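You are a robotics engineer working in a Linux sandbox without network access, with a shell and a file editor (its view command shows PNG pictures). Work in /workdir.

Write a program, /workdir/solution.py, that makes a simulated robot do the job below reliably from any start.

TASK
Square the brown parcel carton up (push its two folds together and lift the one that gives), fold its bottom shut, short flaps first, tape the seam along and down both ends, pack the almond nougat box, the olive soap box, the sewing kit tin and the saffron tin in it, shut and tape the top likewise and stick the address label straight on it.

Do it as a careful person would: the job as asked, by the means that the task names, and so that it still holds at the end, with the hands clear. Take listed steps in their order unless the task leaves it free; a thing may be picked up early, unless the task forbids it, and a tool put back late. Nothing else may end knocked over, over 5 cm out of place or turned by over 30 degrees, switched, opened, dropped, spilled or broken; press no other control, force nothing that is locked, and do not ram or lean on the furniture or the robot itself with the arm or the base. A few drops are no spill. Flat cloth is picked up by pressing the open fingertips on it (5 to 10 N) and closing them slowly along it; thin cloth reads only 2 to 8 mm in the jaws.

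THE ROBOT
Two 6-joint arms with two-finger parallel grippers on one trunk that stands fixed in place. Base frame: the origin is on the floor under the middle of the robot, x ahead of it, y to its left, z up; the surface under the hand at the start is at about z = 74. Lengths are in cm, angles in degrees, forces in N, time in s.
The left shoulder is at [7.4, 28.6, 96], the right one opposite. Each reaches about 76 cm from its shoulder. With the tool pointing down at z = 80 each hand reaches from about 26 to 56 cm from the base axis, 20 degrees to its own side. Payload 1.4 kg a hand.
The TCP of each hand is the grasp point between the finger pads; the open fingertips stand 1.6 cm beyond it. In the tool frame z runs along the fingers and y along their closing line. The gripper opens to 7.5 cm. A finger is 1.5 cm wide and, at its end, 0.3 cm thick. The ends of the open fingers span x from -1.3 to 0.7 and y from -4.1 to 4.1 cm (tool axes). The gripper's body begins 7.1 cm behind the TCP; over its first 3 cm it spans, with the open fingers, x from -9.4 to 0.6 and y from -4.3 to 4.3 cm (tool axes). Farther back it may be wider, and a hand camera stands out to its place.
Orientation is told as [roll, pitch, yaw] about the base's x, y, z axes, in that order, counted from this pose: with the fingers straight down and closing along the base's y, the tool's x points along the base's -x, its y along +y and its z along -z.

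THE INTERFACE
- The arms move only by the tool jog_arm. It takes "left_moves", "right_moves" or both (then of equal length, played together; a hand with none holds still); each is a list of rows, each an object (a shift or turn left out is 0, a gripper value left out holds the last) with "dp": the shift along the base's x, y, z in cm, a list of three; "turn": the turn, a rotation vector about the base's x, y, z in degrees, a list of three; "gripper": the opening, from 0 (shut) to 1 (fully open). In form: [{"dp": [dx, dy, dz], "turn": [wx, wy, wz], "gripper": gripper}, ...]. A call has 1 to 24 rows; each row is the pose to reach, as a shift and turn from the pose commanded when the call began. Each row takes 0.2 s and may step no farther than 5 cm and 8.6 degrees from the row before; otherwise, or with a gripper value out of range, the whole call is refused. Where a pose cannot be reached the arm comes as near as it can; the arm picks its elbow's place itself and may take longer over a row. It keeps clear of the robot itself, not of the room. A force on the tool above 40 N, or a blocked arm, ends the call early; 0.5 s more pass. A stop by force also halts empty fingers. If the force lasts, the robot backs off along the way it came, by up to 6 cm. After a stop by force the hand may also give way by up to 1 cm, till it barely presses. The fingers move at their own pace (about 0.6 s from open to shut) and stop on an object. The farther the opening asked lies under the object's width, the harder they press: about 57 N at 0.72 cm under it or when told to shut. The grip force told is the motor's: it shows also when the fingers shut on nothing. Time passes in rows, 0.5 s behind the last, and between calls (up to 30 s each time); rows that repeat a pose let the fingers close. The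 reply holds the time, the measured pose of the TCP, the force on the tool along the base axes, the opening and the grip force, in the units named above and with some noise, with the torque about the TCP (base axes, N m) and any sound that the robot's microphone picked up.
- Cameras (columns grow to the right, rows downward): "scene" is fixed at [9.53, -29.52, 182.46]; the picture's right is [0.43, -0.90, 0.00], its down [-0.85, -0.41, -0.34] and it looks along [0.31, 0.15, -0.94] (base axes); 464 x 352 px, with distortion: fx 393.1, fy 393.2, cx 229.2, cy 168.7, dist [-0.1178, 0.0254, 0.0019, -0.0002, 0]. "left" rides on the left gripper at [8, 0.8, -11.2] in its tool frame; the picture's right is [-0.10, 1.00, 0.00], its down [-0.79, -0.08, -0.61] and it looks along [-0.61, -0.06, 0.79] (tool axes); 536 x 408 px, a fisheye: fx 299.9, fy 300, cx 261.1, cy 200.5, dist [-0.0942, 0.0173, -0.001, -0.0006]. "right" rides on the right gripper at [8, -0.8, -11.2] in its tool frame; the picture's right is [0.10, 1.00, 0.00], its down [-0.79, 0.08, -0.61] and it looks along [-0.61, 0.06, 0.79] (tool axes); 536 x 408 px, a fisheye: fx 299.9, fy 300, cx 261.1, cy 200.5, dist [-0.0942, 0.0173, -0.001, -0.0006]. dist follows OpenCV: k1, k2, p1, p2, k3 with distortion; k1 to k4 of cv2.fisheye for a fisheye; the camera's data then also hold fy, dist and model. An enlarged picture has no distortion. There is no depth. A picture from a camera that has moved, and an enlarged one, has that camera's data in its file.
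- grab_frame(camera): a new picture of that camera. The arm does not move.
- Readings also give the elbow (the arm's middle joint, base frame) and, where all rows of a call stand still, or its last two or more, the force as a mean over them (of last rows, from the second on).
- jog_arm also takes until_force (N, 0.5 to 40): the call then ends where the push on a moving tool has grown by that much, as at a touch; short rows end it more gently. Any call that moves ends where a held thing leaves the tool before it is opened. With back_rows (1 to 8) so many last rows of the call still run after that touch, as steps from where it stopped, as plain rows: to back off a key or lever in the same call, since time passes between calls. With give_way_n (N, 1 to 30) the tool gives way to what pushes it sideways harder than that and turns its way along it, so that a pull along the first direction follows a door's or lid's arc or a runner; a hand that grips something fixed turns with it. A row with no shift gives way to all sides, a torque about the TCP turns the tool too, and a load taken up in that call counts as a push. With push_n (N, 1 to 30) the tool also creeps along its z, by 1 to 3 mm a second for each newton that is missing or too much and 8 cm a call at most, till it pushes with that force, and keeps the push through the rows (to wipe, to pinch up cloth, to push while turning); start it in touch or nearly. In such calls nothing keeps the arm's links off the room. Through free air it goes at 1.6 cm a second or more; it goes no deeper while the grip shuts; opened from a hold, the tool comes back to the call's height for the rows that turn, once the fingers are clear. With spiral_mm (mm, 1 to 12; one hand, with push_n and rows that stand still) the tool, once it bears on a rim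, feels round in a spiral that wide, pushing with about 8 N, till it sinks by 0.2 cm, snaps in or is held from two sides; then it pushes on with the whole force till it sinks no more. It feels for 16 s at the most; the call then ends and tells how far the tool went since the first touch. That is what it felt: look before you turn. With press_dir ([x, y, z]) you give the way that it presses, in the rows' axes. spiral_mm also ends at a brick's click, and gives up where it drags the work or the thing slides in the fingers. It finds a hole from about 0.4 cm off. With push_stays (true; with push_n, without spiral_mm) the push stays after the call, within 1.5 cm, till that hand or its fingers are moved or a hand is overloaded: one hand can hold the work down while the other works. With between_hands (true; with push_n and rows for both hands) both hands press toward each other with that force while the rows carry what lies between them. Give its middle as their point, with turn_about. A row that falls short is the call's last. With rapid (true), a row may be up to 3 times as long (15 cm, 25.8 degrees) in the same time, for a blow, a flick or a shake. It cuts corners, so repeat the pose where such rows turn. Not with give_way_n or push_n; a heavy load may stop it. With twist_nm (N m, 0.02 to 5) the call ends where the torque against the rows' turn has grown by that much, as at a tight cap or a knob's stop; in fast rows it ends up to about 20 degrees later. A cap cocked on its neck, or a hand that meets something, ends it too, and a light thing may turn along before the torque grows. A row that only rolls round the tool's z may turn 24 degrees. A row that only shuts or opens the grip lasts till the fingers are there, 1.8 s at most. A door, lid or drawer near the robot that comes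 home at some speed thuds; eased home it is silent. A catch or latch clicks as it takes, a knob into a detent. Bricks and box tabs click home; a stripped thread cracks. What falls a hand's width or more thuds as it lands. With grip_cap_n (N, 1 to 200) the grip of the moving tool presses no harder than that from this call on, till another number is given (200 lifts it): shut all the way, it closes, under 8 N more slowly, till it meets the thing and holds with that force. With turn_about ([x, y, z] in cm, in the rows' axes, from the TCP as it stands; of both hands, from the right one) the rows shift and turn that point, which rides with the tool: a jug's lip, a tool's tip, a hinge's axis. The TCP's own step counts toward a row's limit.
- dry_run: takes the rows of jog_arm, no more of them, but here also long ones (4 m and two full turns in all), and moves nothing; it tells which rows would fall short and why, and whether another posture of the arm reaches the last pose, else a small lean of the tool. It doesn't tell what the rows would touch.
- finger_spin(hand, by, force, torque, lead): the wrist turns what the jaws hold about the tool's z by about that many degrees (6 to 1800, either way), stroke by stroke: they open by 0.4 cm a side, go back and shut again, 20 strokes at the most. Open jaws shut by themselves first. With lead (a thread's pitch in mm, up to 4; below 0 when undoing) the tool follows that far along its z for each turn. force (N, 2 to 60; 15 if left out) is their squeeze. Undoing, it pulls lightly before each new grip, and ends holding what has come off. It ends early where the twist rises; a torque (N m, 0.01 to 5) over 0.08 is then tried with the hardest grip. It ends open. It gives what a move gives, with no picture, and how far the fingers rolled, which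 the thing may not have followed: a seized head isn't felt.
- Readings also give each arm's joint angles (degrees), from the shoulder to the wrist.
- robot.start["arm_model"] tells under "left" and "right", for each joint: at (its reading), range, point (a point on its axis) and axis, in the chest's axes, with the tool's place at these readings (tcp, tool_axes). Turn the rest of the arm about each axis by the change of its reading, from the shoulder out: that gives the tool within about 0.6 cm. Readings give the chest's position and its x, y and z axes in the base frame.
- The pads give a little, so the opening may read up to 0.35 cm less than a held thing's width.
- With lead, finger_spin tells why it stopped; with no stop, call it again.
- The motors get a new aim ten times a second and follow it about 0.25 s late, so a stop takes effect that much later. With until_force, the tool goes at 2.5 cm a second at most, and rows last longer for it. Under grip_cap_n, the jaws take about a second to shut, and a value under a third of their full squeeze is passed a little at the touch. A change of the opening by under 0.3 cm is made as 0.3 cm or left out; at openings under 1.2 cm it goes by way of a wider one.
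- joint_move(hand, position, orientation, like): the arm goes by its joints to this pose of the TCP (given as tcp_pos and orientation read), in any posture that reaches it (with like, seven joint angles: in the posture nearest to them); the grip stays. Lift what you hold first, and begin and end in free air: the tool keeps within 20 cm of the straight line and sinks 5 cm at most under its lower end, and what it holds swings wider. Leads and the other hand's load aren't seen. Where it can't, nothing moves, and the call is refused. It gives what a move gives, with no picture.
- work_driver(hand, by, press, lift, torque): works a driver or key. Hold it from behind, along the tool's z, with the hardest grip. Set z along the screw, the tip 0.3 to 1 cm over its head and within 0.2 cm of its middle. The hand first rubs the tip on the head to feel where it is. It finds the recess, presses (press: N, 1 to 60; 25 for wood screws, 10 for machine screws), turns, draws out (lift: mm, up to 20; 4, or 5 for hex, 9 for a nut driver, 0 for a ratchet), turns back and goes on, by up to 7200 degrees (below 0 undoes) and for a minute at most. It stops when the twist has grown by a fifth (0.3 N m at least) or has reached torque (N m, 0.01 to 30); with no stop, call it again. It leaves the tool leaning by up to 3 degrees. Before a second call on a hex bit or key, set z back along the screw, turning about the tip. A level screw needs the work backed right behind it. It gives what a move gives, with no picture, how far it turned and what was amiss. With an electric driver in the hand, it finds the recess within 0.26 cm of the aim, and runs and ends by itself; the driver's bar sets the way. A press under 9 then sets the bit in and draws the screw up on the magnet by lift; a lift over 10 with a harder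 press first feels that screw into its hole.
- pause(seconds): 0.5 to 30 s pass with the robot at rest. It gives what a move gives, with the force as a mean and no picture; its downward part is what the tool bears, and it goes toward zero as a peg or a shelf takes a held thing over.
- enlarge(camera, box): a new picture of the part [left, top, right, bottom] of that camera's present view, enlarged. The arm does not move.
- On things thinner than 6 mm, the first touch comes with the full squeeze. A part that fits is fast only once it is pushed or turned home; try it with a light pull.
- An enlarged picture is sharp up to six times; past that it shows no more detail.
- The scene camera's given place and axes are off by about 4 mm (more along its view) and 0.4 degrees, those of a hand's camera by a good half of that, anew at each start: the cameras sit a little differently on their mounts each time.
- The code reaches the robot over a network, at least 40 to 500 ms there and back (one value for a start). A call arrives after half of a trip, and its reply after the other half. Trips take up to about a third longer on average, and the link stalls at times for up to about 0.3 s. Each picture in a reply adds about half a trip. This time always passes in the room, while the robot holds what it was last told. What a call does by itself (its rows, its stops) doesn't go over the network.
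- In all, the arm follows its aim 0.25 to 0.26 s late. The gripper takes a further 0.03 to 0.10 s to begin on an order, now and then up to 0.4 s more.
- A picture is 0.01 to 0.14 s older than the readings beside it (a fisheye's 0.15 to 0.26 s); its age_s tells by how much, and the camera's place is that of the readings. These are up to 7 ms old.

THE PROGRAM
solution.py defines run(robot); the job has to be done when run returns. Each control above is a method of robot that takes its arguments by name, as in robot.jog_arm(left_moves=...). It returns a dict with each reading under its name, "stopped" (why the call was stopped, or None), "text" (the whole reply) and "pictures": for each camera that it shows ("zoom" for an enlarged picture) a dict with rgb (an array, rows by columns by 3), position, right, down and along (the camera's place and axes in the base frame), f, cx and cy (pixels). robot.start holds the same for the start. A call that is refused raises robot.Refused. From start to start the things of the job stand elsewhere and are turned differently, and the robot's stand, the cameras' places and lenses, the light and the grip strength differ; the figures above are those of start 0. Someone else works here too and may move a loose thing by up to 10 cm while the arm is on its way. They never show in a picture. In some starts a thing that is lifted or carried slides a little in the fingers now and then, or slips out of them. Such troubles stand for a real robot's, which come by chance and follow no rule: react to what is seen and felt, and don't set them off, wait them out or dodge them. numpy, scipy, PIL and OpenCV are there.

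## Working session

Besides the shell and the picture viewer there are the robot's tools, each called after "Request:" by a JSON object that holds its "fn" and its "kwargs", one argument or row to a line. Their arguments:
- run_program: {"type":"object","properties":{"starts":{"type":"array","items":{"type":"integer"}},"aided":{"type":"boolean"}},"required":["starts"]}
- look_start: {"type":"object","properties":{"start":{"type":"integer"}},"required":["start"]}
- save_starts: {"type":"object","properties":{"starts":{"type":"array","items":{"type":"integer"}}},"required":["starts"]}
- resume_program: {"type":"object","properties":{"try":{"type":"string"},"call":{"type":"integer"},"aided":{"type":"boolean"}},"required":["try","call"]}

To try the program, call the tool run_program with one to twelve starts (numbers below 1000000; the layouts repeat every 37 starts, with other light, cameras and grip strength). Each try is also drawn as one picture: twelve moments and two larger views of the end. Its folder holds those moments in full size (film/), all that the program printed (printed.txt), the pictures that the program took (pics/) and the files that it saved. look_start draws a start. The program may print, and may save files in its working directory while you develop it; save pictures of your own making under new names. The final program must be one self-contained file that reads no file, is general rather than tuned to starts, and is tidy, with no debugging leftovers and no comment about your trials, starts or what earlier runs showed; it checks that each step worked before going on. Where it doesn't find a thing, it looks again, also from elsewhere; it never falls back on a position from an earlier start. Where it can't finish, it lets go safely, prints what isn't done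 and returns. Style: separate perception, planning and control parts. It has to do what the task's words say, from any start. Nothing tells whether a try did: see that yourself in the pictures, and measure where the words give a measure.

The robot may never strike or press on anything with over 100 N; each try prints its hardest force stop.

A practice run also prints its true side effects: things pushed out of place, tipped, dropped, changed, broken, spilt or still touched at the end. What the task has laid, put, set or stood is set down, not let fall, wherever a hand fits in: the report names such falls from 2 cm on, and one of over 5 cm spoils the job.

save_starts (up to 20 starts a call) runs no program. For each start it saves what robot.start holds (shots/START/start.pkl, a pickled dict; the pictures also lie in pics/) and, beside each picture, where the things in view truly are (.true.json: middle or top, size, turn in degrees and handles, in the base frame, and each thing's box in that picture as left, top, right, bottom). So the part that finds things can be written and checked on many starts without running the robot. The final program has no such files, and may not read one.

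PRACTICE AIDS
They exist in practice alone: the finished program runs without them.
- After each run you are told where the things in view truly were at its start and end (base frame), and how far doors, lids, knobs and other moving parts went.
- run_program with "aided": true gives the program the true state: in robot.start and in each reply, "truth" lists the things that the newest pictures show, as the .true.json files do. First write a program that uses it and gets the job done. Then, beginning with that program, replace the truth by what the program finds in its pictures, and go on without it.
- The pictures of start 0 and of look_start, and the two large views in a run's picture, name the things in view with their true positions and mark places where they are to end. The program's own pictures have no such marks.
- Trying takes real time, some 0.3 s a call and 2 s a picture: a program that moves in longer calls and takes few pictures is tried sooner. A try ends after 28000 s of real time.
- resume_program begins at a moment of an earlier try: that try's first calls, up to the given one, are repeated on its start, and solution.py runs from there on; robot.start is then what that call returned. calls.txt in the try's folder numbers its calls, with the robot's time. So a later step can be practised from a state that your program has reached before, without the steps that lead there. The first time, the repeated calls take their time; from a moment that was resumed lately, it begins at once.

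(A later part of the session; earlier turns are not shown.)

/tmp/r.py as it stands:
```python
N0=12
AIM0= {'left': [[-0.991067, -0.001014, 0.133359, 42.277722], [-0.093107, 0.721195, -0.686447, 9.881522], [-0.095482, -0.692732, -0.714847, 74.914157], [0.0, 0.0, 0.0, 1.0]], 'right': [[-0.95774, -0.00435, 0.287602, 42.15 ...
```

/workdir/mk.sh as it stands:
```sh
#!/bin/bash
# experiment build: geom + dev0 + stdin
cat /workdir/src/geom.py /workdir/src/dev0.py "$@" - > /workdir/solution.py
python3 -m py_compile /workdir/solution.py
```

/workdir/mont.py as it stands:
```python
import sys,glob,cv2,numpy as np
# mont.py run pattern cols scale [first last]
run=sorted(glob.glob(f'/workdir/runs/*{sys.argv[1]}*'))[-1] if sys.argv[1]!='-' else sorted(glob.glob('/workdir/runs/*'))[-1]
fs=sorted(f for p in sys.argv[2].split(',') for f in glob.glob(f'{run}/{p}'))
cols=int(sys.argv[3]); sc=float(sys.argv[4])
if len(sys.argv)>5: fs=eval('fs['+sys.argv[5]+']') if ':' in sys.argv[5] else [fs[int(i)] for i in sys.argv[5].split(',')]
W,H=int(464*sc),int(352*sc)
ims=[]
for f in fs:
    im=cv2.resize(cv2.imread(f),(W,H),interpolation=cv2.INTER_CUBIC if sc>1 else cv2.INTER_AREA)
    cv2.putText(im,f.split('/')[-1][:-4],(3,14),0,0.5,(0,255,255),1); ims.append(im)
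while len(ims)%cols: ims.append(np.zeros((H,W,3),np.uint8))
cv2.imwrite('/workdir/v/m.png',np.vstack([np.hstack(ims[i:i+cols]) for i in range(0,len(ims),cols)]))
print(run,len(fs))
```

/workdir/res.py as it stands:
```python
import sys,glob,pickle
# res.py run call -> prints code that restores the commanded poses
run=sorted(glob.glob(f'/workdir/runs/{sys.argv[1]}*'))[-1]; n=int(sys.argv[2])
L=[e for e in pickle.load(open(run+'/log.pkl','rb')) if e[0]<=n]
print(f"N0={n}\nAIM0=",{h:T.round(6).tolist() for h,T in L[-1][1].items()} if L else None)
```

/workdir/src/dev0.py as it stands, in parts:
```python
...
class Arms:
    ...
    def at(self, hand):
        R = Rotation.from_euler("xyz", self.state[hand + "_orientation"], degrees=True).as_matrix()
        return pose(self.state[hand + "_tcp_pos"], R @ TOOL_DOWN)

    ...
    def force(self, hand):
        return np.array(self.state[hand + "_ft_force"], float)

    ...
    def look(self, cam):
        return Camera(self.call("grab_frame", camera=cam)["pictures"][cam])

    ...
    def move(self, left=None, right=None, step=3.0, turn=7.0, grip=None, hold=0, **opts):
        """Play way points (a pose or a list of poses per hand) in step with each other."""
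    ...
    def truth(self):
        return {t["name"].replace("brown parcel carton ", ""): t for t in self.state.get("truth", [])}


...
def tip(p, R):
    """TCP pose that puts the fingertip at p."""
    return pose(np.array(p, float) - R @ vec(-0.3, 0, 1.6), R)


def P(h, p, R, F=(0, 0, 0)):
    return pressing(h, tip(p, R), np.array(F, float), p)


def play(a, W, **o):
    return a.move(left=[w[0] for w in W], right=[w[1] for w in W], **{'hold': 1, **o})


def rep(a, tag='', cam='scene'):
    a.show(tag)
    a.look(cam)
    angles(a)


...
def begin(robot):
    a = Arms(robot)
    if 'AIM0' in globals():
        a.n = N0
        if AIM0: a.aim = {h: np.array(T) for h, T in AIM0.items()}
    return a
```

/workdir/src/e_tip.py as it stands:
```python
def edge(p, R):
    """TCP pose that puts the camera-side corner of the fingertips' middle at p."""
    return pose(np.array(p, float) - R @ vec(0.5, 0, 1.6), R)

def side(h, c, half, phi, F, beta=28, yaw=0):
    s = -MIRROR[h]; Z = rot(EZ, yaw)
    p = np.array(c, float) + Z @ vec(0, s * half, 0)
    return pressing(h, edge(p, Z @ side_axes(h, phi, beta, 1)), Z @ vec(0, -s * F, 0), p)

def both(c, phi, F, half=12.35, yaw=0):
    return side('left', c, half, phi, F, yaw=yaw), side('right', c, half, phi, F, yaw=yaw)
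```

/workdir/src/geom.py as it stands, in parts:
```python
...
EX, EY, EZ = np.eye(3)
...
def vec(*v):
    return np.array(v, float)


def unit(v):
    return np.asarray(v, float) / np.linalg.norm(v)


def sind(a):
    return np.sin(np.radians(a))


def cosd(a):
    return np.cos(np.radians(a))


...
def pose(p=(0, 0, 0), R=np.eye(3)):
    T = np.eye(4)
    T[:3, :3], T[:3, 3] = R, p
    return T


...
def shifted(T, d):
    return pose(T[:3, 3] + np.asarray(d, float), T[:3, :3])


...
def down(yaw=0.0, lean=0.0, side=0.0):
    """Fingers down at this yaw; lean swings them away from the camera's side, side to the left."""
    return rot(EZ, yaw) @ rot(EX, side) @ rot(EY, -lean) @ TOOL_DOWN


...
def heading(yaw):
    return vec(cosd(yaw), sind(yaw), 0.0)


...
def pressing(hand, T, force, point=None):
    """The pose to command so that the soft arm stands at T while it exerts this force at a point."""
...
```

Request:
{"fn": "resume_program", "kwargs": {
  "try": "runs/015_start7",
  "call": 12,
  "aided": true
}}

```text
start 7: the program ran to its end; ended at 44 s after 17 calls; force stops 0; side effects: parcel is still touched; picture: runs/016_start7/film.png
truly, at the start (base frame, cm): brown parcel carton middle [46.0, 4.5, 74.2], turned -90.0 degrees; almond nougat box middle [60.4, -43.7, 75.3], turned -1.0 degrees; brown parcel carton inside top [41.5, 4.5, 82.8], turned -90.0 degrees; olive soap box middle [39.0, -31.2, 75.7], turned -88.0 degrees; sewing kit tin middle [51.2, -30.5, 75.2], turned -71.0 degrees; saffron tin middle [36.4, -46.7, 75.2], turned -98.0 degrees; address label middle [50.5, 42.5, 81.5], turned -90.0 degrees; drawer front panel middle [38.3, -70.0, 77.6], turned -90.0 degrees; softener insert middle [42.5, -53.6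, 75.9], turned -87.0 degrees; label feeder middle [53.1, 42.5, 77.7], turned -90.0 degrees; liquid detergent gate middle [55.0, -54.0, 76.8], turned -85.0 degrees; red tape gun middle [49.4, 26.5, 76.9], turned 0.0 degrees; soap drawer body middle [54.6, -70.0, 76.4], turned -90.0 degrees; bleach insert middle [41.5, -85.9, 75.9], turned -94.0 degrees; brown parcel carton left bottom flap middle [37.0, 8.0, 74.9], turned to 0.0 degrees (shut 90.0, open 0.0); brown parcel carton left wall middle [46.0, 8.0, 74.9], turned to 2.0 degrees (shut 90.0, open 0.0)
truly, at the end (base frame, cm): brown parcel carton middle [45.6, 0.8, 81.1], turned -84.0 degrees; almond nougat box middle [60.4, -43.7, 75.3], turned -1.0 degrees; brown parcel carton inside top [41.6, -4.6, 88.2], turned -84.0 degrees; olive soap box middle [39.0, -31.2, 75.7], turned -88.0 degrees; sewing kit tin middle [51.2, -30.5, 75.2], turned -71.0 degrees; saffron tin middle [36.4, -46.7, 75.2], turned -98.0 degrees; address label middle [50.5, 42.5, 81.5], turned -90.0 degrees; brown parcel carton back wall middle [47.3, -16.2, 83.0], turned to 139.6 degrees (shut 90.0, open 0.0); brown parcel carton back bottom flap middle [37.9, -17.1, 83.0], turned to -0.0 degrees (shut 90.0, open 0.0); brown parcel carton left wall middle [45.5, 2.1, 89.1], turned to 40.4 degrees (shut 90.0, open 0.0); brown parcel carton left bottom flap middle [36.5, 1.2, 89.1], turned to -0.0 degrees (shut 90.0, open 0.0); brown parcel carton right bottom flap middle [38.4, -18.3, 75.0], turned to 0.4 degrees (shut 90.0, open 0.0); brown parcel carton left top flap middle [54.4, 3.0, 89.1], turned to 0.0 degrees (shut 90.0, open 0.0); brown parcel carton back top flap middle [56.6, -15.3, 83.0], turned to 0.1 degrees (shut 90.0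, open 0.0); brown parcel carton front bottom flap middle [36.2, -0.1, 81.2], turned to 1.2 degrees (shut 90.0, open 0.0); brown parcel carton front top flap middle [54.9, 1.7, 81.2], turned to 1.2 degrees (shut 90.0, open 0.0)
truly, parts that move: brown parcel carton left bottom flap turns from 90 (shut) to 0 (open) degrees: 0 at the start, 0 to 0 on the way, -0 at the end; brown parcel carton left wall turns from 90 (shut) to 0 (open) degrees: 2 at the start, 2 to 121.2 on the way, 40.4 at the end; brown parcel carton right wall turns from 90 (shut) to 0 (open) degrees: 2 at the start, 2 to 121.2 on the way, 40.4 at the end; brown parcel carton back wall turns from 90 (shut) to 0 (open) degrees: 178 at the start, 58.8 to 178 on the way, 139.6 at the end; brown parcel carton right bottom flap turns from 90 (shut) to 0 (open) degrees: -0 at the start, -0 to 0.4 on the way, 0.4 at the end; brown parcel carton left top flap turns from 90 (shut) to 0 (open) degrees: 0 at the start, 0 to 0 on the way, 0 at the end; brown parcel carton back bottom flap turns from 90 (shut) to 0 (open) degrees: 0 at the start, 0 to 0 on the way, -0 at the end; brown parcel carton back top flap turns from 90 (shut) to 0 (open) degrees: 0 at the start, 0 to 0.1 on the way, 0.1 at the end
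ft t': -0.0, 'back wall': 86.4, 'front b': 0.5} [39.0, -2.7, 83.0] -92.0
[16] left out | l [42.8 13.2 75.5] e[ 0.5 -0.6  0.6] r[-2. -1. -0.] F[ 1. -1.  2.] o0.0 | r [ 42.7 -16.8  85.2] e[ 0.2 -0.2  0.5] r[-0. -1. -0.] F[-1. -0.  2.] o7.5
[17]  {'right wall': 81.4, 'left wall': 81.4, 'right t': -0.1, 'right b': -0.0, 'left b': -0.0, 'left t': -0.0, 'back wall': 98.6, 'front b': 0.5} [38.7, -0.2, 82.8] -90.0
[18] left up | l [43.3 14.5 86.3] e[0.6 0.2 0.7] r[ 1. -3.  0.] F[1. 2. 2.] o7.45 | r [ 42.7 -16.8  84.8] e[ 0.2 -0.2  0.2] r[-0. -0. -0.] F[-1. -0.  0.] o7.49
[19]  {'right wall': 95.9, 'right b': -0.0, 'right t': -0.1, 'left wall': 95.9, 'front b': 0.5, 'left b': -0.0, 'back wall': 84.1, 'front t': 0.0, 'left t': -0.0} [40.3, -1.9, 88.8] -90.0
[20] squeezed | l [41.6  9.9 84.7] e[ 0.4  0.5 -0.2] r[0. 1. 1.] F[-1.  2. -1.] o7.45 | r [ 41.7 -15.4  84.7] e[ 0.4 -0.4 -0.1] r[-0.  0. -2.] F[ 1. -2. -2.] o7.49
[21]  {'right wall': 119.5, 'right b': -0.0, 'right t': -0.1, 'left wall': 119.5, 'left b': -0.0, 'front b': 0.5, 'left t': -0.0, 'back wall': 60.5, 'back b': -0.0} [39.1, -6.5, 88.0] -92.0
[22] lifted | l [39.5  9.7 92.8] e[ 0.2  0.2 -0.6] r[0. 1. 1.] F[ 1.  2. -1.] o7.45 | r [ 39.7 -15.2  93.1] e[ 0.4  0.  -0.2] r[-0.  1. -1.] F[ 2. -1. -2.] o7.49
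[23]  {'right wall': 121.2, 'right b': -0.0, 'right t': -0.1, 'left wall': 121.2, 'left b': -0.0, 'front b': 0.5, 'left t': -0.0, 'back wall': 58.8, 'back b': -0.0} [37.0, -6.8, 96.3] -92.0
[24] tipped | l [40.6  9.6 94.2] e[0.1 0.1 0.2] r[-0. -1.  0.] F[0. 1. 0.] o7.47 | r [ 41.1 -15.4  94.5] e[ 0.4 -0.3  0.6] r[ 1. -1. -1.] F[-0.  1.  0.] o7.5
[25]  {'back wall': 121.8, 'left b': -0.0, 'left wall': 58.2, 'back b': -0.0, 'front b': 1.1, 'back t': 0.1, 'left t': 0.0, 'right wall': 58.2, 'right b': 0.4} [40.3, -5.2, 89.0] -93.0
[26] down | l [42.9  9.5 88.9] e[-0.1  0.2  0.2] r[-0.  0.  0.] F[-2.  0.  0.] o7.47 | r [ 43.2 -15.   89. ] e[ 0.1 -0.1  0.4] r[ 0. -0. -0.] F[-1.  0.  1.] o7.49
[27]  {'back wall': 139.2, 'back b': -0.0, 'left wall': 40.8, 'left b': -0.0, 'left t': 0.0, 'front b': 1.2, 'back t': 0.1, 'right wall': 40.8, 'right b': 0.4} [41.7, -6.0, 88.6] -84.0
[28] loose | l [43.6 12.2 88.1] e[-0.  -0.2  0.1] r[-0. -0. -0.] F[ 1.  0. -1.] o7.47 | r [ 43.6 -17.8  88.2] e[0.  0.1 0.2] r[ 0. -0.  0.] F[-1.  0.  1.] o7.5
[29]  {'back wall': 139.6, 'back b': -0.0, 'left wall': 40.4, 'left b': -0.0, 'right wall': 40.4, 'right b': 0.4, 'left t': 0.0, 'back t': 0.1, 'front b': 1.2} [41.6, -4.6, 88.2] -84.0
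```

View /workdir/runs/016_start7/film.png

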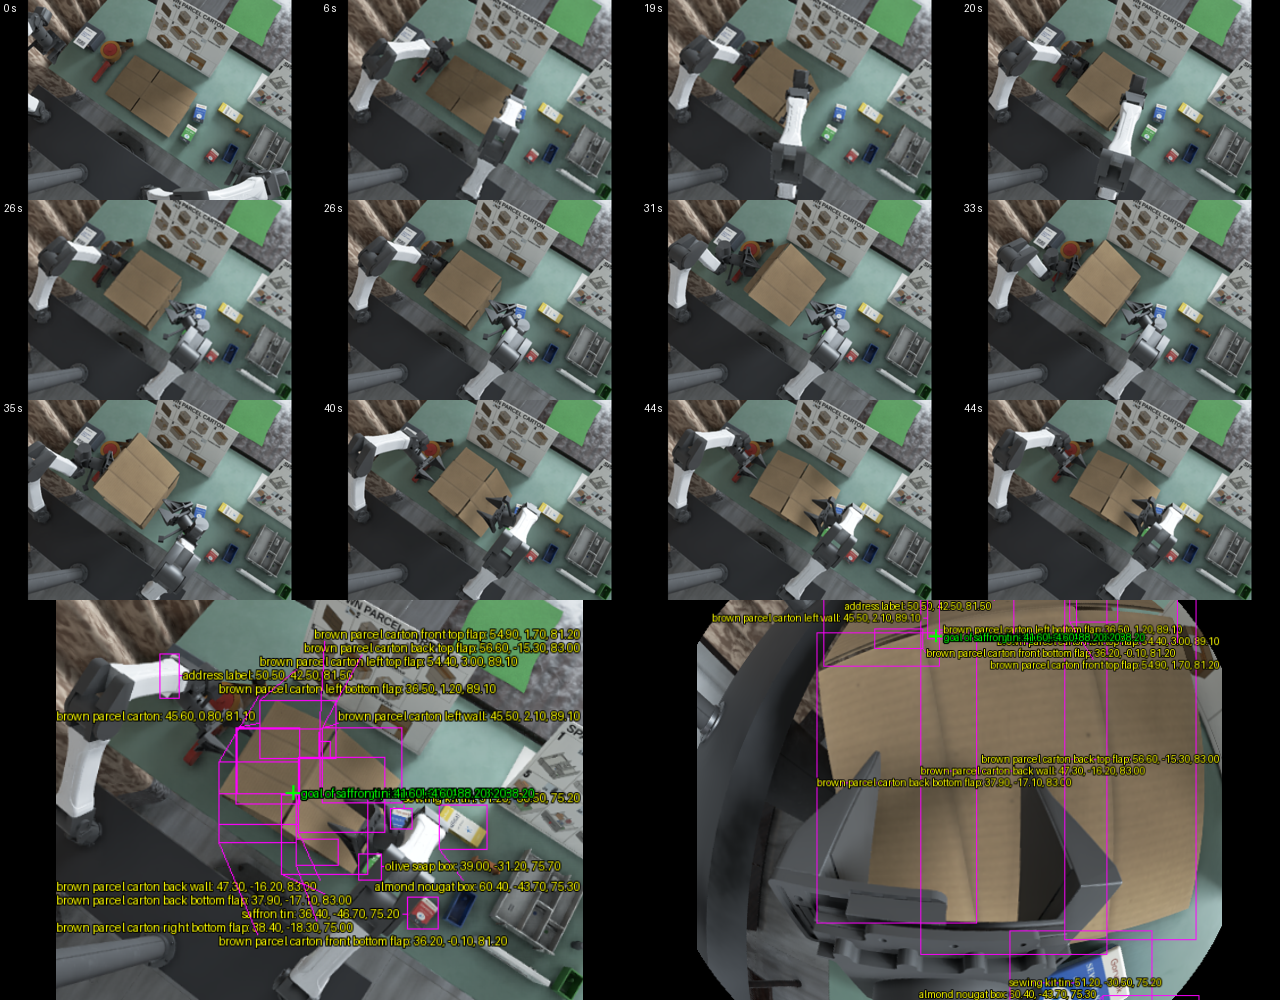

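```bash
cd /workdir && head -8 runs/016_start7/printed.txt; python3 mont.py 016 'pics/*scene.png' 3 1.0 1:
```

```text
[13]  | l [43.3 10.1 75.7] e[1.  0.2 0.8] r[-2. -2.  1.] F[1. 2. 1.] o0.0 | r [ 42.8 -16.7  87.7] e[ 0.2 -0.   0.1] r[-1. -0. -0.] F[-0. -1. -0.] o0.0
[14] right side | l [43.3 10.1 75.7] e[1.  0.2 0.8] r[-2. -2.  1.] F[1. 2. 2.] o0.0 | r [ 42.7 -16.8  85.2] e[ 0.2 -0.2  0.6] r[-0. -1. -0.] F[-0. -2.  2.] o7.49
[15]  {'right wall': 93.6, 'left wall': 93.6, 'right t': -0.1, 'right b': -0.0, 'left b': -0.0, 'left t': -0.0, 'back wall': 86.4, 'front b': 0.5} [39.0, -2.7, 83.0] -92.0
[16] left out | l [42.8 13.2 75.5] e[ 0.5 -0.6  0.6] r[-2. -1. -0.] F[ 1. -1.  2.] o0.0 | r [ 42.7 -16.8  85.2] e[ 0.2 -0.2  0.5] r[-0. -1. -0.] F[-1. -0.  2.] o7.5
[17]  {'right wall': 81.4, 'left wall': 81.4, 'right t': -0.1, 'right b': -0.0, 'left b': -0.0, 'left t': -0.0, 'back wall': 98.6, 'front b': 0.5} [38.7, -0.2, 82.8] -90.0
[18] left up | l [43.3 14.5 86.3] e[0.6 0.2 0.7] r[ 1. -3.  0.] F[1. 2. 2.] o7.45 | r [ 42.7 -16.8  84.8] e[ 0.2 -0.2  0.2] r[-0. -0. -0.] F[-1. -0.  0.] o7.49
[19]  {'right wall': 95.9, 'right b': -0.0, 'right t': -0.1, 'left wall': 95.9, 'front b': 0.5, 'left b': -0.0, 'back wall': 84.1, 'front t': 0.0, 'left t': -0.0} [40.3, -1.9, 88.8] -90.0
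[20] squeezed | l [41.6  9.9 84.7] e[ 0.4  0.5 -0.2] r[0. 1. 1.] F[-1.  2. -1.] o7.45 | r [ 41.7 -15.4  84.7] e[ 0.4 -0.4 -0.1] r[-0.  0. -2.] F[ 1. -2. -2.] o7.49
/workdir/runs/016_start7 8
```

View /workdir/v/m.png

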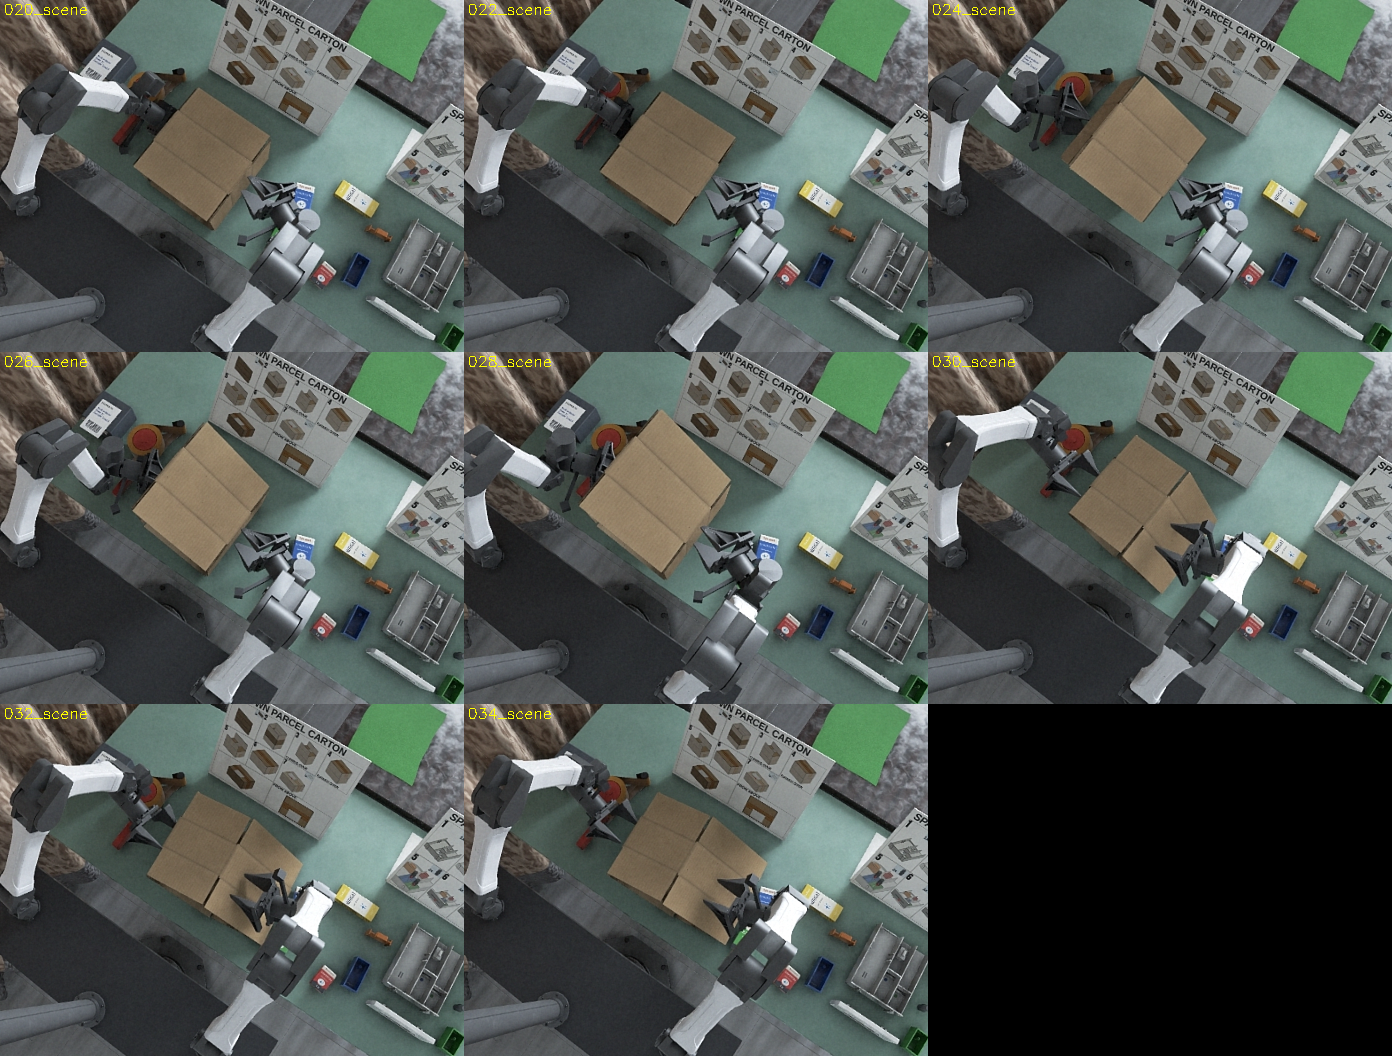

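```bash
cd /workdir
cat > src/e_square.py <<'EOF'
def put(R, local, p):
    return pose(np.array(p, float) - R @ np.array(local, float), R)

VW = 4.5
def crook(c, F, yaw=0, lean=8, side=25, depth=2.1):
    return pressing('right', put(down(yaw, lean, side), (-0.3, -VW / 2, 1.6 - depth), c), np.array(F, float), c)

def square(a, L0=vec(46,16.5,74), yaw0=0, X=43, YL=8.5):
    u0=heading(yaw0-90)
    RL=down(yaw0,8,0)
    a.move(left=tip(L0-1.5*u0+10*EZ,RL),right=crook(L0+42*u0+10*EZ,(0,0,0),yaw0,depth=0),grip={'left':0,'right':VW},hold=1)
    a.move(left=tip(L0-1.5*u0-.5*EZ,RL),right=crook(L0+42*u0-.5*EZ,(0,0,0),yaw0,depth=0),hold=1,step=1.5)
    def flat(s,f,h,lean):
        yaw=yaw0*(1-s); L=L0+s*(vec(X,YL+2,74)-L0); e=unit(heading(yaw-90)*41+h*EZ)
        return P('left',L-.4*e,down(yaw,8,-lean),f*e-1.5*EZ),crook(L+41*e+.4*EZ,-f*e,yaw,depth=.7)
    play(a,[flat(0,0,0,0),flat(0,8,0,0),flat(0,8,5,0)]+[flat(s,8,5,32*s*s) for s in (.25,.5,.75,1)],step=1.5); rep(a,'carried')
    play(a,[flat(1,f,5,32) for f in (15,23)],step=1.5,hold=3); rep(a,'pushed')
    def sq(t,f,dn=0):
        L=vec(X,YL+2*max(0,1-t/60),74); c=L+vec(0,-24.2-17*cosd(t),17*sind(t)+.7); e=unit(c-L)
        return P('left',L+.4*EY,down(0,8,-32-max(0,t-60)*.4),f*e-1.5*EZ),crook(c,-f*e-dn*EZ,0,8+t*.1,25+t*.1,depth=.7+min(1,t/60)*1.8)
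    play(a,[sq(t,f) for t,f in ((20,20),(25,15),(30,10),(40,6),(50,4))],step=1.5); rep(a,'50')
    play(a,[sq(t,3) for t in range(55,116,5)]); rep(a,'115')
    play(a,[sq(t,1) for t in range(110,89,-5)]+[sq(88,1,6)]); rep(a,'90')
EOF
./mk.sh src/e_tip.py src/e_square.py <<'EOF'
def run(robot):
    a=begin(robot)
    square(a)
    c=vec(43,-3.2,84.5)
    a.move(left=[shifted(a.aim['left'],(0,3,1))],hold=2,step=1); rep(a,'left out')
    a.move(left=[shifted(a.aim['left'],(0,0,6)),side('left',c+EZ,15.5,20,0)],grip={'left':7.5},hold=1); rep(a,'left up')
    a.move(left=[side('left',c,12.35,20,0)],hold=1,step=1); rep(a,'left on')
    a.move(right=[side('right',c+3*EZ,12.35,20,1),side('right',c,12.35,20,1)],grip={'right':7.5},hold=1,step=1); rep(a,'right side')
    play(a,[both(c,20,10)],step=1,hold=2); rep(a,'squeezed')
    c2=vec(41,-3.2,93)
    play(a,[both(c2,20,10)],step=1.5,hold=2); rep(a,'lifted')
    play(a,[both(c2,p,10) for p in range(25,111,5)],hold=2); rep(a,'tipped')
    play(a,[both(vec(43.5,-3.2,87.7),110,10)],step=1,hold=2); rep(a,'down')
EOF
```

```text
(no output)
```

Request:
{"fn": "run_program", "kwargs": {
  "starts": [7],
  "aided": true
}}

```text
start 7: the program ran to its end; ended at 42 s after 28 calls; force stops 0; side effects: parcel right is still touched; parcel back top is still touched; parcel left bottom is still touched; picture: runs/017_start7/film.png
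truly, at the start (base frame, cm): brown parcel carton middle [46.0, 4.5, 74.2], turned -90.0 degrees; almond nougat box middle [60.4, -43.7, 75.3], turned -1.0 degrees; brown parcel carton inside top [41.5, 4.5, 82.8], turned -90.0 degrees; olive soap box middle [39.0, -31.2, 75.7], turned -88.0 degrees; sewing kit tin middle [51.2, -30.5, 75.2], turned -71.0 degrees; saffron tin middle [36.4, -46.7, 75.2], turned -98.0 degrees; address label middle [50.5, 42.5, 81.5], turned -90.0 degrees; drawer front panel middle [38.3, -70.0, 77.6], turned -90.0 degrees; softener insert middle [42.5, -53.6, 75.9], turned -87.0 degrees; label feeder middle [53.1, 42.5, 77.7], turned -90.0 degrees; liquid detergent gate middle [55.0, -54.0, 76.8], turned -85.0 degrees; red tape gun middle [49.4, 26.5, 76.9], turned 0.0 degrees; soap drawer body middle [54.6, -70.0, 76.4], turned -90.0 degrees; bleach insert middle [41.5, -85.9, 75.9], turned -94.0 degrees; brown parcel carton left bottom flap middle [37.0, 8.0, 74.9], turned to 0.0 degrees (shut 90.0, open 0.0); brown parcel carton left wall middle [46.0, 8.0, 74.9], turned to 2.0 degrees (shut 90.0, open 0.0)
truly, at the end (base frame, cm): brown parcel carton middle [42.2, 12.6, 81.7], turned -100.0 degrees; almond nougat box middle [60.4, -43.7, 75.3], turned -1.0 degrees; brown parcel carton inside top [42.5, 14.6, 91.3], turned -100.0 degrees; olive soap box middle [39.0, -31.2, 75.7], turned -88.0 degrees; sewing kit tin middle [51.2, -30.5, 75.2], turned -71.0 degrees; saffron tin middle [36.4, -46.7, 75.2], turned -98.0 degrees; address label middle [50.5, 42.5, 81.5], turned -90.0 degrees; brown parcel carton right top flap middle [46.7, -9.3, 82.5], turned to -9.3 degrees (shut 90.0, open 0.0); brown parcel carton right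 wall middle [39.3, -7.0, 87.0], turned to 8.3 degrees (shut 90.0, open 0.0); brown parcel carton left wall middle [43.6, 16.3, 82.4], turned to 8.3 degrees (shut 90.0, open 0.0); brown parcel carton back wall middle [40.7, -3.3, 87.7], turned to 171.7 degrees (shut 90.0, open 0.0); brown parcel carton back top flap middle [48.4, -5.7, 82.9], turned to 10.4 degrees (shut 90.0, open 0.0); brown parcel carton front bottom flap middle [34.0, 14.9, 85.6], turned to -3.8 degrees (shut 90.0, open 0.0); brown parcel carton left bottom flap middle [35.7, 18.4, 86.1], turned to 4.2 degrees (shut 90.0, open 0.0); brown parcel carton back bottom flap middle [32.6, -1.0, 91.8], turned to 1.5 degrees (shut 90.0, open 0.0); brown parcel carton front top flap middle [50.5, 10.3, 78.0], turned to 6.5 degrees (shut 90.0, open 0.0)
truly, parts that move: brown parcel carton left bottom flap turns from 90 (shut) to 0 (open) degrees: 0 at the start, -0.4 to 4.2 on the way, 4.2 at the end; brown parcel carton left wall turns from 90 (shut) to 0 (open) degrees: 2 at the start, 2 to 40.3 on the way, 8.3 at the end; brown parcel carton right wall turns from 90 (shut) to 0 (open) degrees: 2 at the start, 2 to 40.3 on the way, 8.3 at the end; brown parcel carton back wall turns from 90 (shut) to 0 (open) degrees: 178 at the start, 139.7 to 178 on the way, 171.7 at the end; brown parcel carton right bottom flap turns from 90 (shut) to 0 (open) degrees: -0 at the start, -1.5 to -0 on the way, -1 at the end; brown parcel carton left top flap turns from 90 (shut) to 0 (open) degrees: 0 at the start, -5.5 to 0 on the way, -5.5 at the end; brown parcel carton back bottom flap turns from 90 (shut) to 0 (open) degrees: 0 at the start, 0 to 3.2 on the way, 1.5 at the end; brown parcel carton back top flap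 turns from 90 (shut) to 0 (open) degrees: 0 at the start, 0 to 10.4 on the way, 10.4 at the end
, 'left t': 0.0, 'back b': 1.6} [39.8, 4.9, 87.5] -83.0
[15] left up | l [42.7 13.5 85.8] e[ 0.  -0.4  0.2] r[-1. -2.  0.] F[1. 0. 1.] o7.5 | r [ 48.8 -15.2  96.7] e[-0.4  0.3 -0.1] r[-0.  1.  1.] F[-2. -1. -2.] o4.45
[16]  {'right wall': 23.3, 'back wall': 156.7, 'left wall': 23.3, 'right t': -0.0, 'back t': 0.0, 'left b': -0.4, 'right b': -1.0, 'left t': 0.0, 'back b': 1.6} [39.8, 5.0, 87.5] -83.0
[17] left on | l [42.6 10.5 84.6] e[-0.1 -0.3 -0.1] r[-1. -1.  0.] F[-1.  2.  2.] o7.5 | r [ 48.8 -15.2  96.7] e[-0.4  0.4 -0.1] r[-0.  1.  1.] F[-2. -2. -0.] o4.45
[18]  {'left wall': 23.3, 'right wall': 23.3, 'back wall': 156.7, 'right t': -0.0, 'left b': -0.4, 'back t': 0.0, 'left t': 0.0, 'right b': -1.0, 'front b': 0.7} [39.8, 5.0, 87.5] -83.0
[19] right side | l [42.6 10.5 84.6] e[-0.1 -0.3 -0.1] r[-1. -1.  0.] F[-1.  0.  2.] o7.5 | r [ 42.  -16.3  84.6] e[-0.5  0.7  0. ] r[ 0. -0.  1.] F[-1. -0.  2.] o7.5
[20]  {'right wall': 15.7, 'left wall': 15.7, 'back wall': 164.3, 'back t': 0.0, 'left t': 0.0, 'left b': -0.4, 'front t': 0.8, 'right b': -1.0, 'front b': 0.7} [37.9, 8.6, 84.3] -96.0
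[21] squeezed | l [41.2  8.8 84.8] e[ 0.  -0.2 -0.2] r[-1. -1.  1.] F[-0.  0. -0.] o7.5 | r [ 40.9 -14.9  84.6] e[-0.3  0.5 -0.2] r[ 0.  0. -0.] F[-1. -0.  2.] o7.5
[22]  {'right wall': 13.8, 'left wall': 13.8, 'back wall': 166.2, 'back t': 0.0, 'left b': -0.4, 'left t': 0.0, 'front b': 0.7, 'front t': 0.8, 'right b': -1.0} [37.5, 9.9, 84.4] -98.0
[23] lifted | l [39.2  8.7 93.1] e[-0.  -0.5 -0.3] r[-1. -1.  0.] F[ 2. -1. -1.] o7.5 | r [ 39.2 -14.6  93.2] e[-0.1  0.9 -0.1] r[ 0. -0.  0.] F[ 2. -0. -2.] o7.5
[24]  {'right wall': 13.9, 'back wall': 166.1, 'back t': 0.0, 'left wall': 13.9, 'right b': -1.0, 'left b': -0.4, 'back b': 1.5, 'front b': 0.7, 'left t': 0.0} [37.4, 12.3, 86.6] -101.0
[25] tipped | l [40.6  8.7 94.5] e[ 0.1 -0.4  0.5] r[-0. -2.  1.] F[-1.  0.  2.] o7.49 | r [ 40.4 -15.   93.8] e[-0.3  0.5 -0.1] r[ 0. -8.  1.] F[-2. -1.  0.] o7.5
[26]  {'right wall': 7.5, 'back wall': 172.5, 'front b': -1.5, 'back t': 7.3, 'left wall': 7.5, 'left b': 2.0, 'back b': 1.5, 'right b': -1.0, 'front t': 4.3} [41.9, 14.5, 93.9] -101.0
[27] down | l [42.7  8.8 90. ] e[-0.3 -0.1  1.3] r[0. 3. 2.] F[-2.  2.  6.] o7.5 | r [ 43.  -14.9  88.4] e[-0.1  0.4 -0.2] r[  0. -13.   3.] F[-3. -4.  0.] o7.5
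[28]  {'right wall': 8.3, 'left wall': 8.3, 'back wall': 171.7, 'back t': 10.4, 'front b': -3.8, 'left b': 4.2, 'back b': 1.5, 'front t': 6.5, 'left t': -5.5} [42.5, 14.6, 91.3] -100.0
```

```bash
cd /workdir && head -10 runs/017_start7/printed.txt | cut -c1-230; python3 mont.py 017 'pics/*scene.png' 3 1.0 1:7
```

```text
[3] carried | l [43.7 12.  75.9] e[ 1.5  3.4 -0.8] r[ 7. -2.  3.] F[2. 9. 3.] o0.0 | r [ 42.2 -27.1  81.1] e[ 0.5 -2.  -0.7] r[-5. -1. -1.] F[ 1. -6. -1.] o4.54
[4]  {'right wall': 2.0, 'left wall': 2.0, 'back wall': 178.0, 'right b': -0.0, 'left b': 0.0, 'left t': 0.0, 'back b': 0.0, 'back t': 0.0, 'front b': 0.1} [39.5, 1.1, 84.1] -93.0
[5] pushed | l [43.1 10.7 76.1] e[ 1.8  7.6 -4.9] r[19. -1.  9.] F[-2. 20.  0.] o0.0 | r [ 41.5 -26.2  81.8] e[ 1.8 -6.9 -2.4] r[-17.  -4.  -2.] F[  1. -19.   4.] o4.65
[6]  {'right wall': 2.0, 'left wall': 2.0, 'back wall': 178.0, 'right b': -0.0, 'left b': -0.4, 'back b': 0.0, 'left t': 0.0, 'back t': 0.0, 'front b': 0.7} [38.6, 0.7, 84.7] -92.0
[7] 50 | l [43.2 10.7 75.9] e[ 0.7  2.1 -0.2] r[ 3. -1.  2.] F[1. 6. 3.] o0.0 | r [ 42.7 -24.5  87.9] e[ 0.4 -1.9 -0.4] r[-3. -1. -1.] F[ 5. -5.  1.] o4.54
[8]  {'right wall': 2.0, 'back wall': 178.0, 'left wall': 2.0, 'right b': -0.0, 'back b': 0.0, 'left b': -0.4, 'left t': 0.0, 'back t': 0.0, 'front b': 0.7} [38.9, 2.2, 86.4] -91.0
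[9] 115 | l [43.2 11.9 75.4] e[ 0.8  2.4 -0.1] r[3. 3. 5.] F[-0. 12.  6.] o0.0 | r [ 50.  -12.3  97.6] e[ 7.6 -6.6  7.4] r[ -5. -19.  -9.] F[  1. -27.  25.] o5.07
[10]  {'right wall': 40.3, 'right t': -0.0, 'back wall': 139.7, 'left wall': 40.3, 'back t': 0.0, 'left b': -0.4, 'left t': 0.0, 'right b': -1.5, 'back b': 3.2} [40.4, 3.2, 87.2] -80.0
  stopped: 11 stopped in row 6 (right hand): the held thing left the tool; the commanded pose is now the measured one
[11] 90 | l [43.3 12.  75.6] e[0. 0. 0.] r[0. 0. 0.] F[1. 1. 0.] o0.0 | r [ 49.2 -15.5  96.8] e[0. 0. 0.] r[0. 0. 0.] F[-4. -3. -1.] o4.46
/workdir/runs/017_start7 6
```

View /workdir/v/m.png

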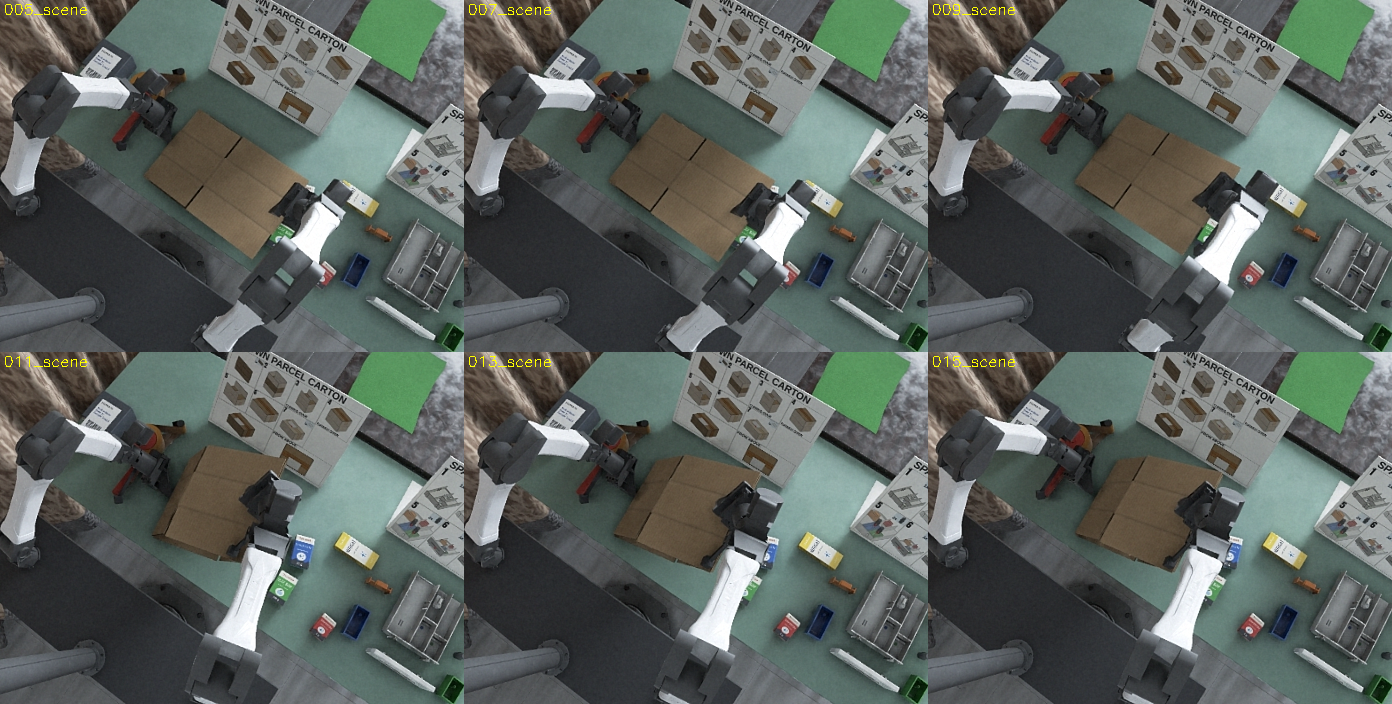

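```bash
cd /workdir && python3 res.py 015 3 > /tmp/r.py && ./mk.sh /tmp/r.py <<'EOF'
def run(robot):
    a=begin(robot)
    L=vec(43,10.5,74); e=unit(vec(0,-41,5))
    def flat(f,side,lean,yaw,rs=0):
        return P('left',L-.4*e,down(yaw,lean,-side),f*e-2.5*EZ),P('right',L+41.5*e,down(0,8,rs),-f*e)
    def th():
        a.look('scene'); return a.truth()['left wall']['now']
    for lean,yaw in ((8,0),(8,14),(0,0),(8,-14)):
        s=f'lean {lean} yaw {yaw}:'
        for side in (20,27,34,42,50):
            play(a,[flat(7,side,lean,yaw)],step=1.5)
            play(a,[flat(16,side,lean,yaw)],step=1.5,hold=2)
            s+=f' | {side}: {th()} F{a.force("left")[1]:.0f} d{np.linalg.norm(a.at("left")[:3,3]-a.at("right")[:3,3]):.1f}'
        print(s)
EOF
```

```text
(no output)
```

Request:
{"fn": "resume_program", "kwargs": {
  "try": "runs/015_start7",
  "call": 3,
  "aided": true
}}

```text
start 7: the program ran to its end; ended at 76 s after 60 calls; force stops 0; side effects: parcel is still touched; parcel left is still touched; parcel back is still touched; picture: runs/018_start7/film.png
truly, at the start (base frame, cm): brown parcel carton middle [46.0, 4.5, 74.2], turned -90.0 degrees; almond nougat box middle [60.4, -43.7, 75.3], turned -1.0 degrees; brown parcel carton inside top [41.5, 4.5, 82.8], turned -90.0 degrees; olive soap box middle [39.0, -31.2, 75.7], turned -88.0 degrees; sewing kit tin middle [51.2, -30.5, 75.2], turned -71.0 degrees; saffron tin middle [36.4, -46.7, 75.2], turned -98.0 degrees; address label middle [50.5, 42.5, 81.5], turned -90.0 degrees; drawer front panel middle [38.3, -70.0, 77.6], turned -90.0 degrees; softener insert middle [42.5, -53.6, 75.9], turned -87.0 degrees; label feeder middle [53.1, 42.5, 77.7], turned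 -90.0 degrees; liquid detergent gate middle [55.0, -54.0, 76.8], turned -85.0 degrees; red tape gun middle [49.4, 26.5, 76.9], turned 0.0 degrees; soap drawer body middle [54.6, -70.0, 76.4], turned -90.0 degrees; bleach insert middle [41.5, -85.9, 75.9], turned -94.0 degrees; brown parcel carton left bottom flap middle [37.0, 8.0, 74.9], turned to 0.0 degrees (shut 90.0, open 0.0); brown parcel carton left wall middle [46.0, 8.0, 74.9], turned to 2.0 degrees (shut 90.0, open 0.0)
truly, at the end (base frame, cm): brown parcel carton middle [43.1, -1.3, 74.2], turned -91.0 degrees; almond nougat box middle [60.4, -43.7, 75.3], turned -1.0 degrees; brown parcel carton inside top [38.6, -1.2, 82.9], turned -91.0 degrees; olive soap box middle [39.0, -31.2, 75.7], turned -88.0 degrees; sewing kit tin middle [51.2, -30.5, 75.2], turned -71.0 degrees; saffron tin middle [36.4, -46.7, 75.2], turned -98.0 degrees; address label middle [50.5, 42.5, 81.5], turned -90.0 degrees; brown parcel carton right wall middle [42.6, -21.4, 76.9], turned to 18.4 degrees (shut 90.0, open 0.0); brown parcel carton left wall middle [43.2, 2.7, 77.3], turned to 18.4 degrees (shut 90.0, open 0.0); brown parcel carton back wall middle [42.7, -17.4, 79.9], turned to 161.6 degrees (shut 90.0, open 0.0); brown parcel carton right bottom flap middle [33.6, -21.2, 76.9], turned to -0.0 degrees (shut 90.0, open 0.0); brown parcel carton left bottom flap middle [34.2, 3.0, 77.3], turned to -0.0 degrees (shut 90.0, open 0.0); brown parcel carton left top flap middle [52.2, 2.5, 77.3], turned to 0.0 degrees (shut 90.0, open 0.0); brown parcel carton back bottom flap middle [33.3, -17.2, 79.9], turned to -0.0 degrees (shut 90.0, open 0.0); brown parcel carton back top flap middle [52.1, -17.6, 79.9], turned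 to 0.0 degrees (shut 90.0, open 0.0); brown parcel carton front bottom flap middle [33.7, -1.0, 74.2], turned to 0.1 degrees (shut 90.0, open 0.0)
truly, parts that move: brown parcel carton left bottom flap turns from 90 (shut) to 0 (open) degrees: 0 at the start, 0 to 0 on the way, -0 at the end; brown parcel carton left wall turns from 90 (shut) to 0 (open) degrees: 2 at the start, 2 to 19 on the way, 18.4 at the end; brown parcel carton right wall turns from 90 (shut) to 0 (open) degrees: 2 at the start, 2 to 19 on the way, 18.4 at the end; brown parcel carton back wall turns from 90 (shut) to 0 (open) degrees: 178 at the start, 161 to 178 on the way, 161.6 at the end; brown parcel carton right bottom flap turns from 90 (shut) to 0 (open) degrees: -0 at the start, -0 to -0 on the way, -0 at the end; brown parcel carton left top flap turns from 90 (shut) to 0 (open) degrees: 0 at the start, 0 to 0 on the way, 0 at the end; brown parcel carton back bottom flap turns from 90 (shut) to 0 (open) degrees: 0 at the start, 0 to 0 on the way, -0 at the end; brown parcel carton back top flap turns from 90 (shut) to 0 (open) degrees: 0 at the start, 0 to 0 on the way, 0 at the end
lean 8 yaw 0: | 20: 18.1 F14 d39.8 | 27: 18.1 F13 d40.1 | 34: 17.9 F14 d40.3 | 42: 18.6 F14 d40.6 | 50: 18.5 F12 d40.9
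lean 8 yaw 14: | 20: 18.5 F15 d39.8 | 27: 18.3 F14 d40.0 | 34: 18.4 F14 d40.3 | 42: 19.0 F13 d40.6 | 50: 19.0 F14 d40.8
lean 0 yaw 0: | 20: 18.3 F14 d39.9 | 27: 18.1 F13 d40.2 | 34: 18.0 F12 d40.4 | 42: 18.1 F11 d40.7 | 50: 17.9 F12 d40.9
lean 8 yaw -14: | 20: 18.8 F14 d40.0 | 27: 18.1 F14 d40.2 | 34: 18.6 F13 d40.4 | 42: 18.6 F12 d40.7 | 50: 18.4 F11 d40.9
```

```bash
cd /workdir && python3 res.py 015 3 > /tmp/r.py && ./mk.sh /tmp/r.py <<'EOF'
def run(robot):
    a=begin(robot)
    L=vec(43,10.5,74); e=unit(vec(0,-41,2))
    def flat(f,side,lean,yaw,rs=0):
        return P('left',L-.4*e,down(yaw,lean,-side),f*e-2.5*EZ),P('right',L+41.5*e,down(0,8,rs),-f*e)
    def th():
        a.look('scene'); return a.truth()['left wall']['now']
    for lean,yaw,sides in ((8,0,(32,40,48,24,16,8,0)),(8,14,(40,32,24,16)),(0,0,(40,32,24,16))):
        for side in sides:
            s=f'lean {lean} yaw {yaw} side {side}:'
            play(a,[flat(5,side,lean,yaw)],step=1.5); s+=f' {th()} |'
            for f in (10,13,16,20,24):
                play(a,[flat(f,side,lean,yaw)],step=1.5,hold=1)
                t=th(); s+=f' {t}'
                if t>5: break
            print(s,f'F{a.force("left")[1]:.0f}')
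EOF
```

```text
(no output)
```

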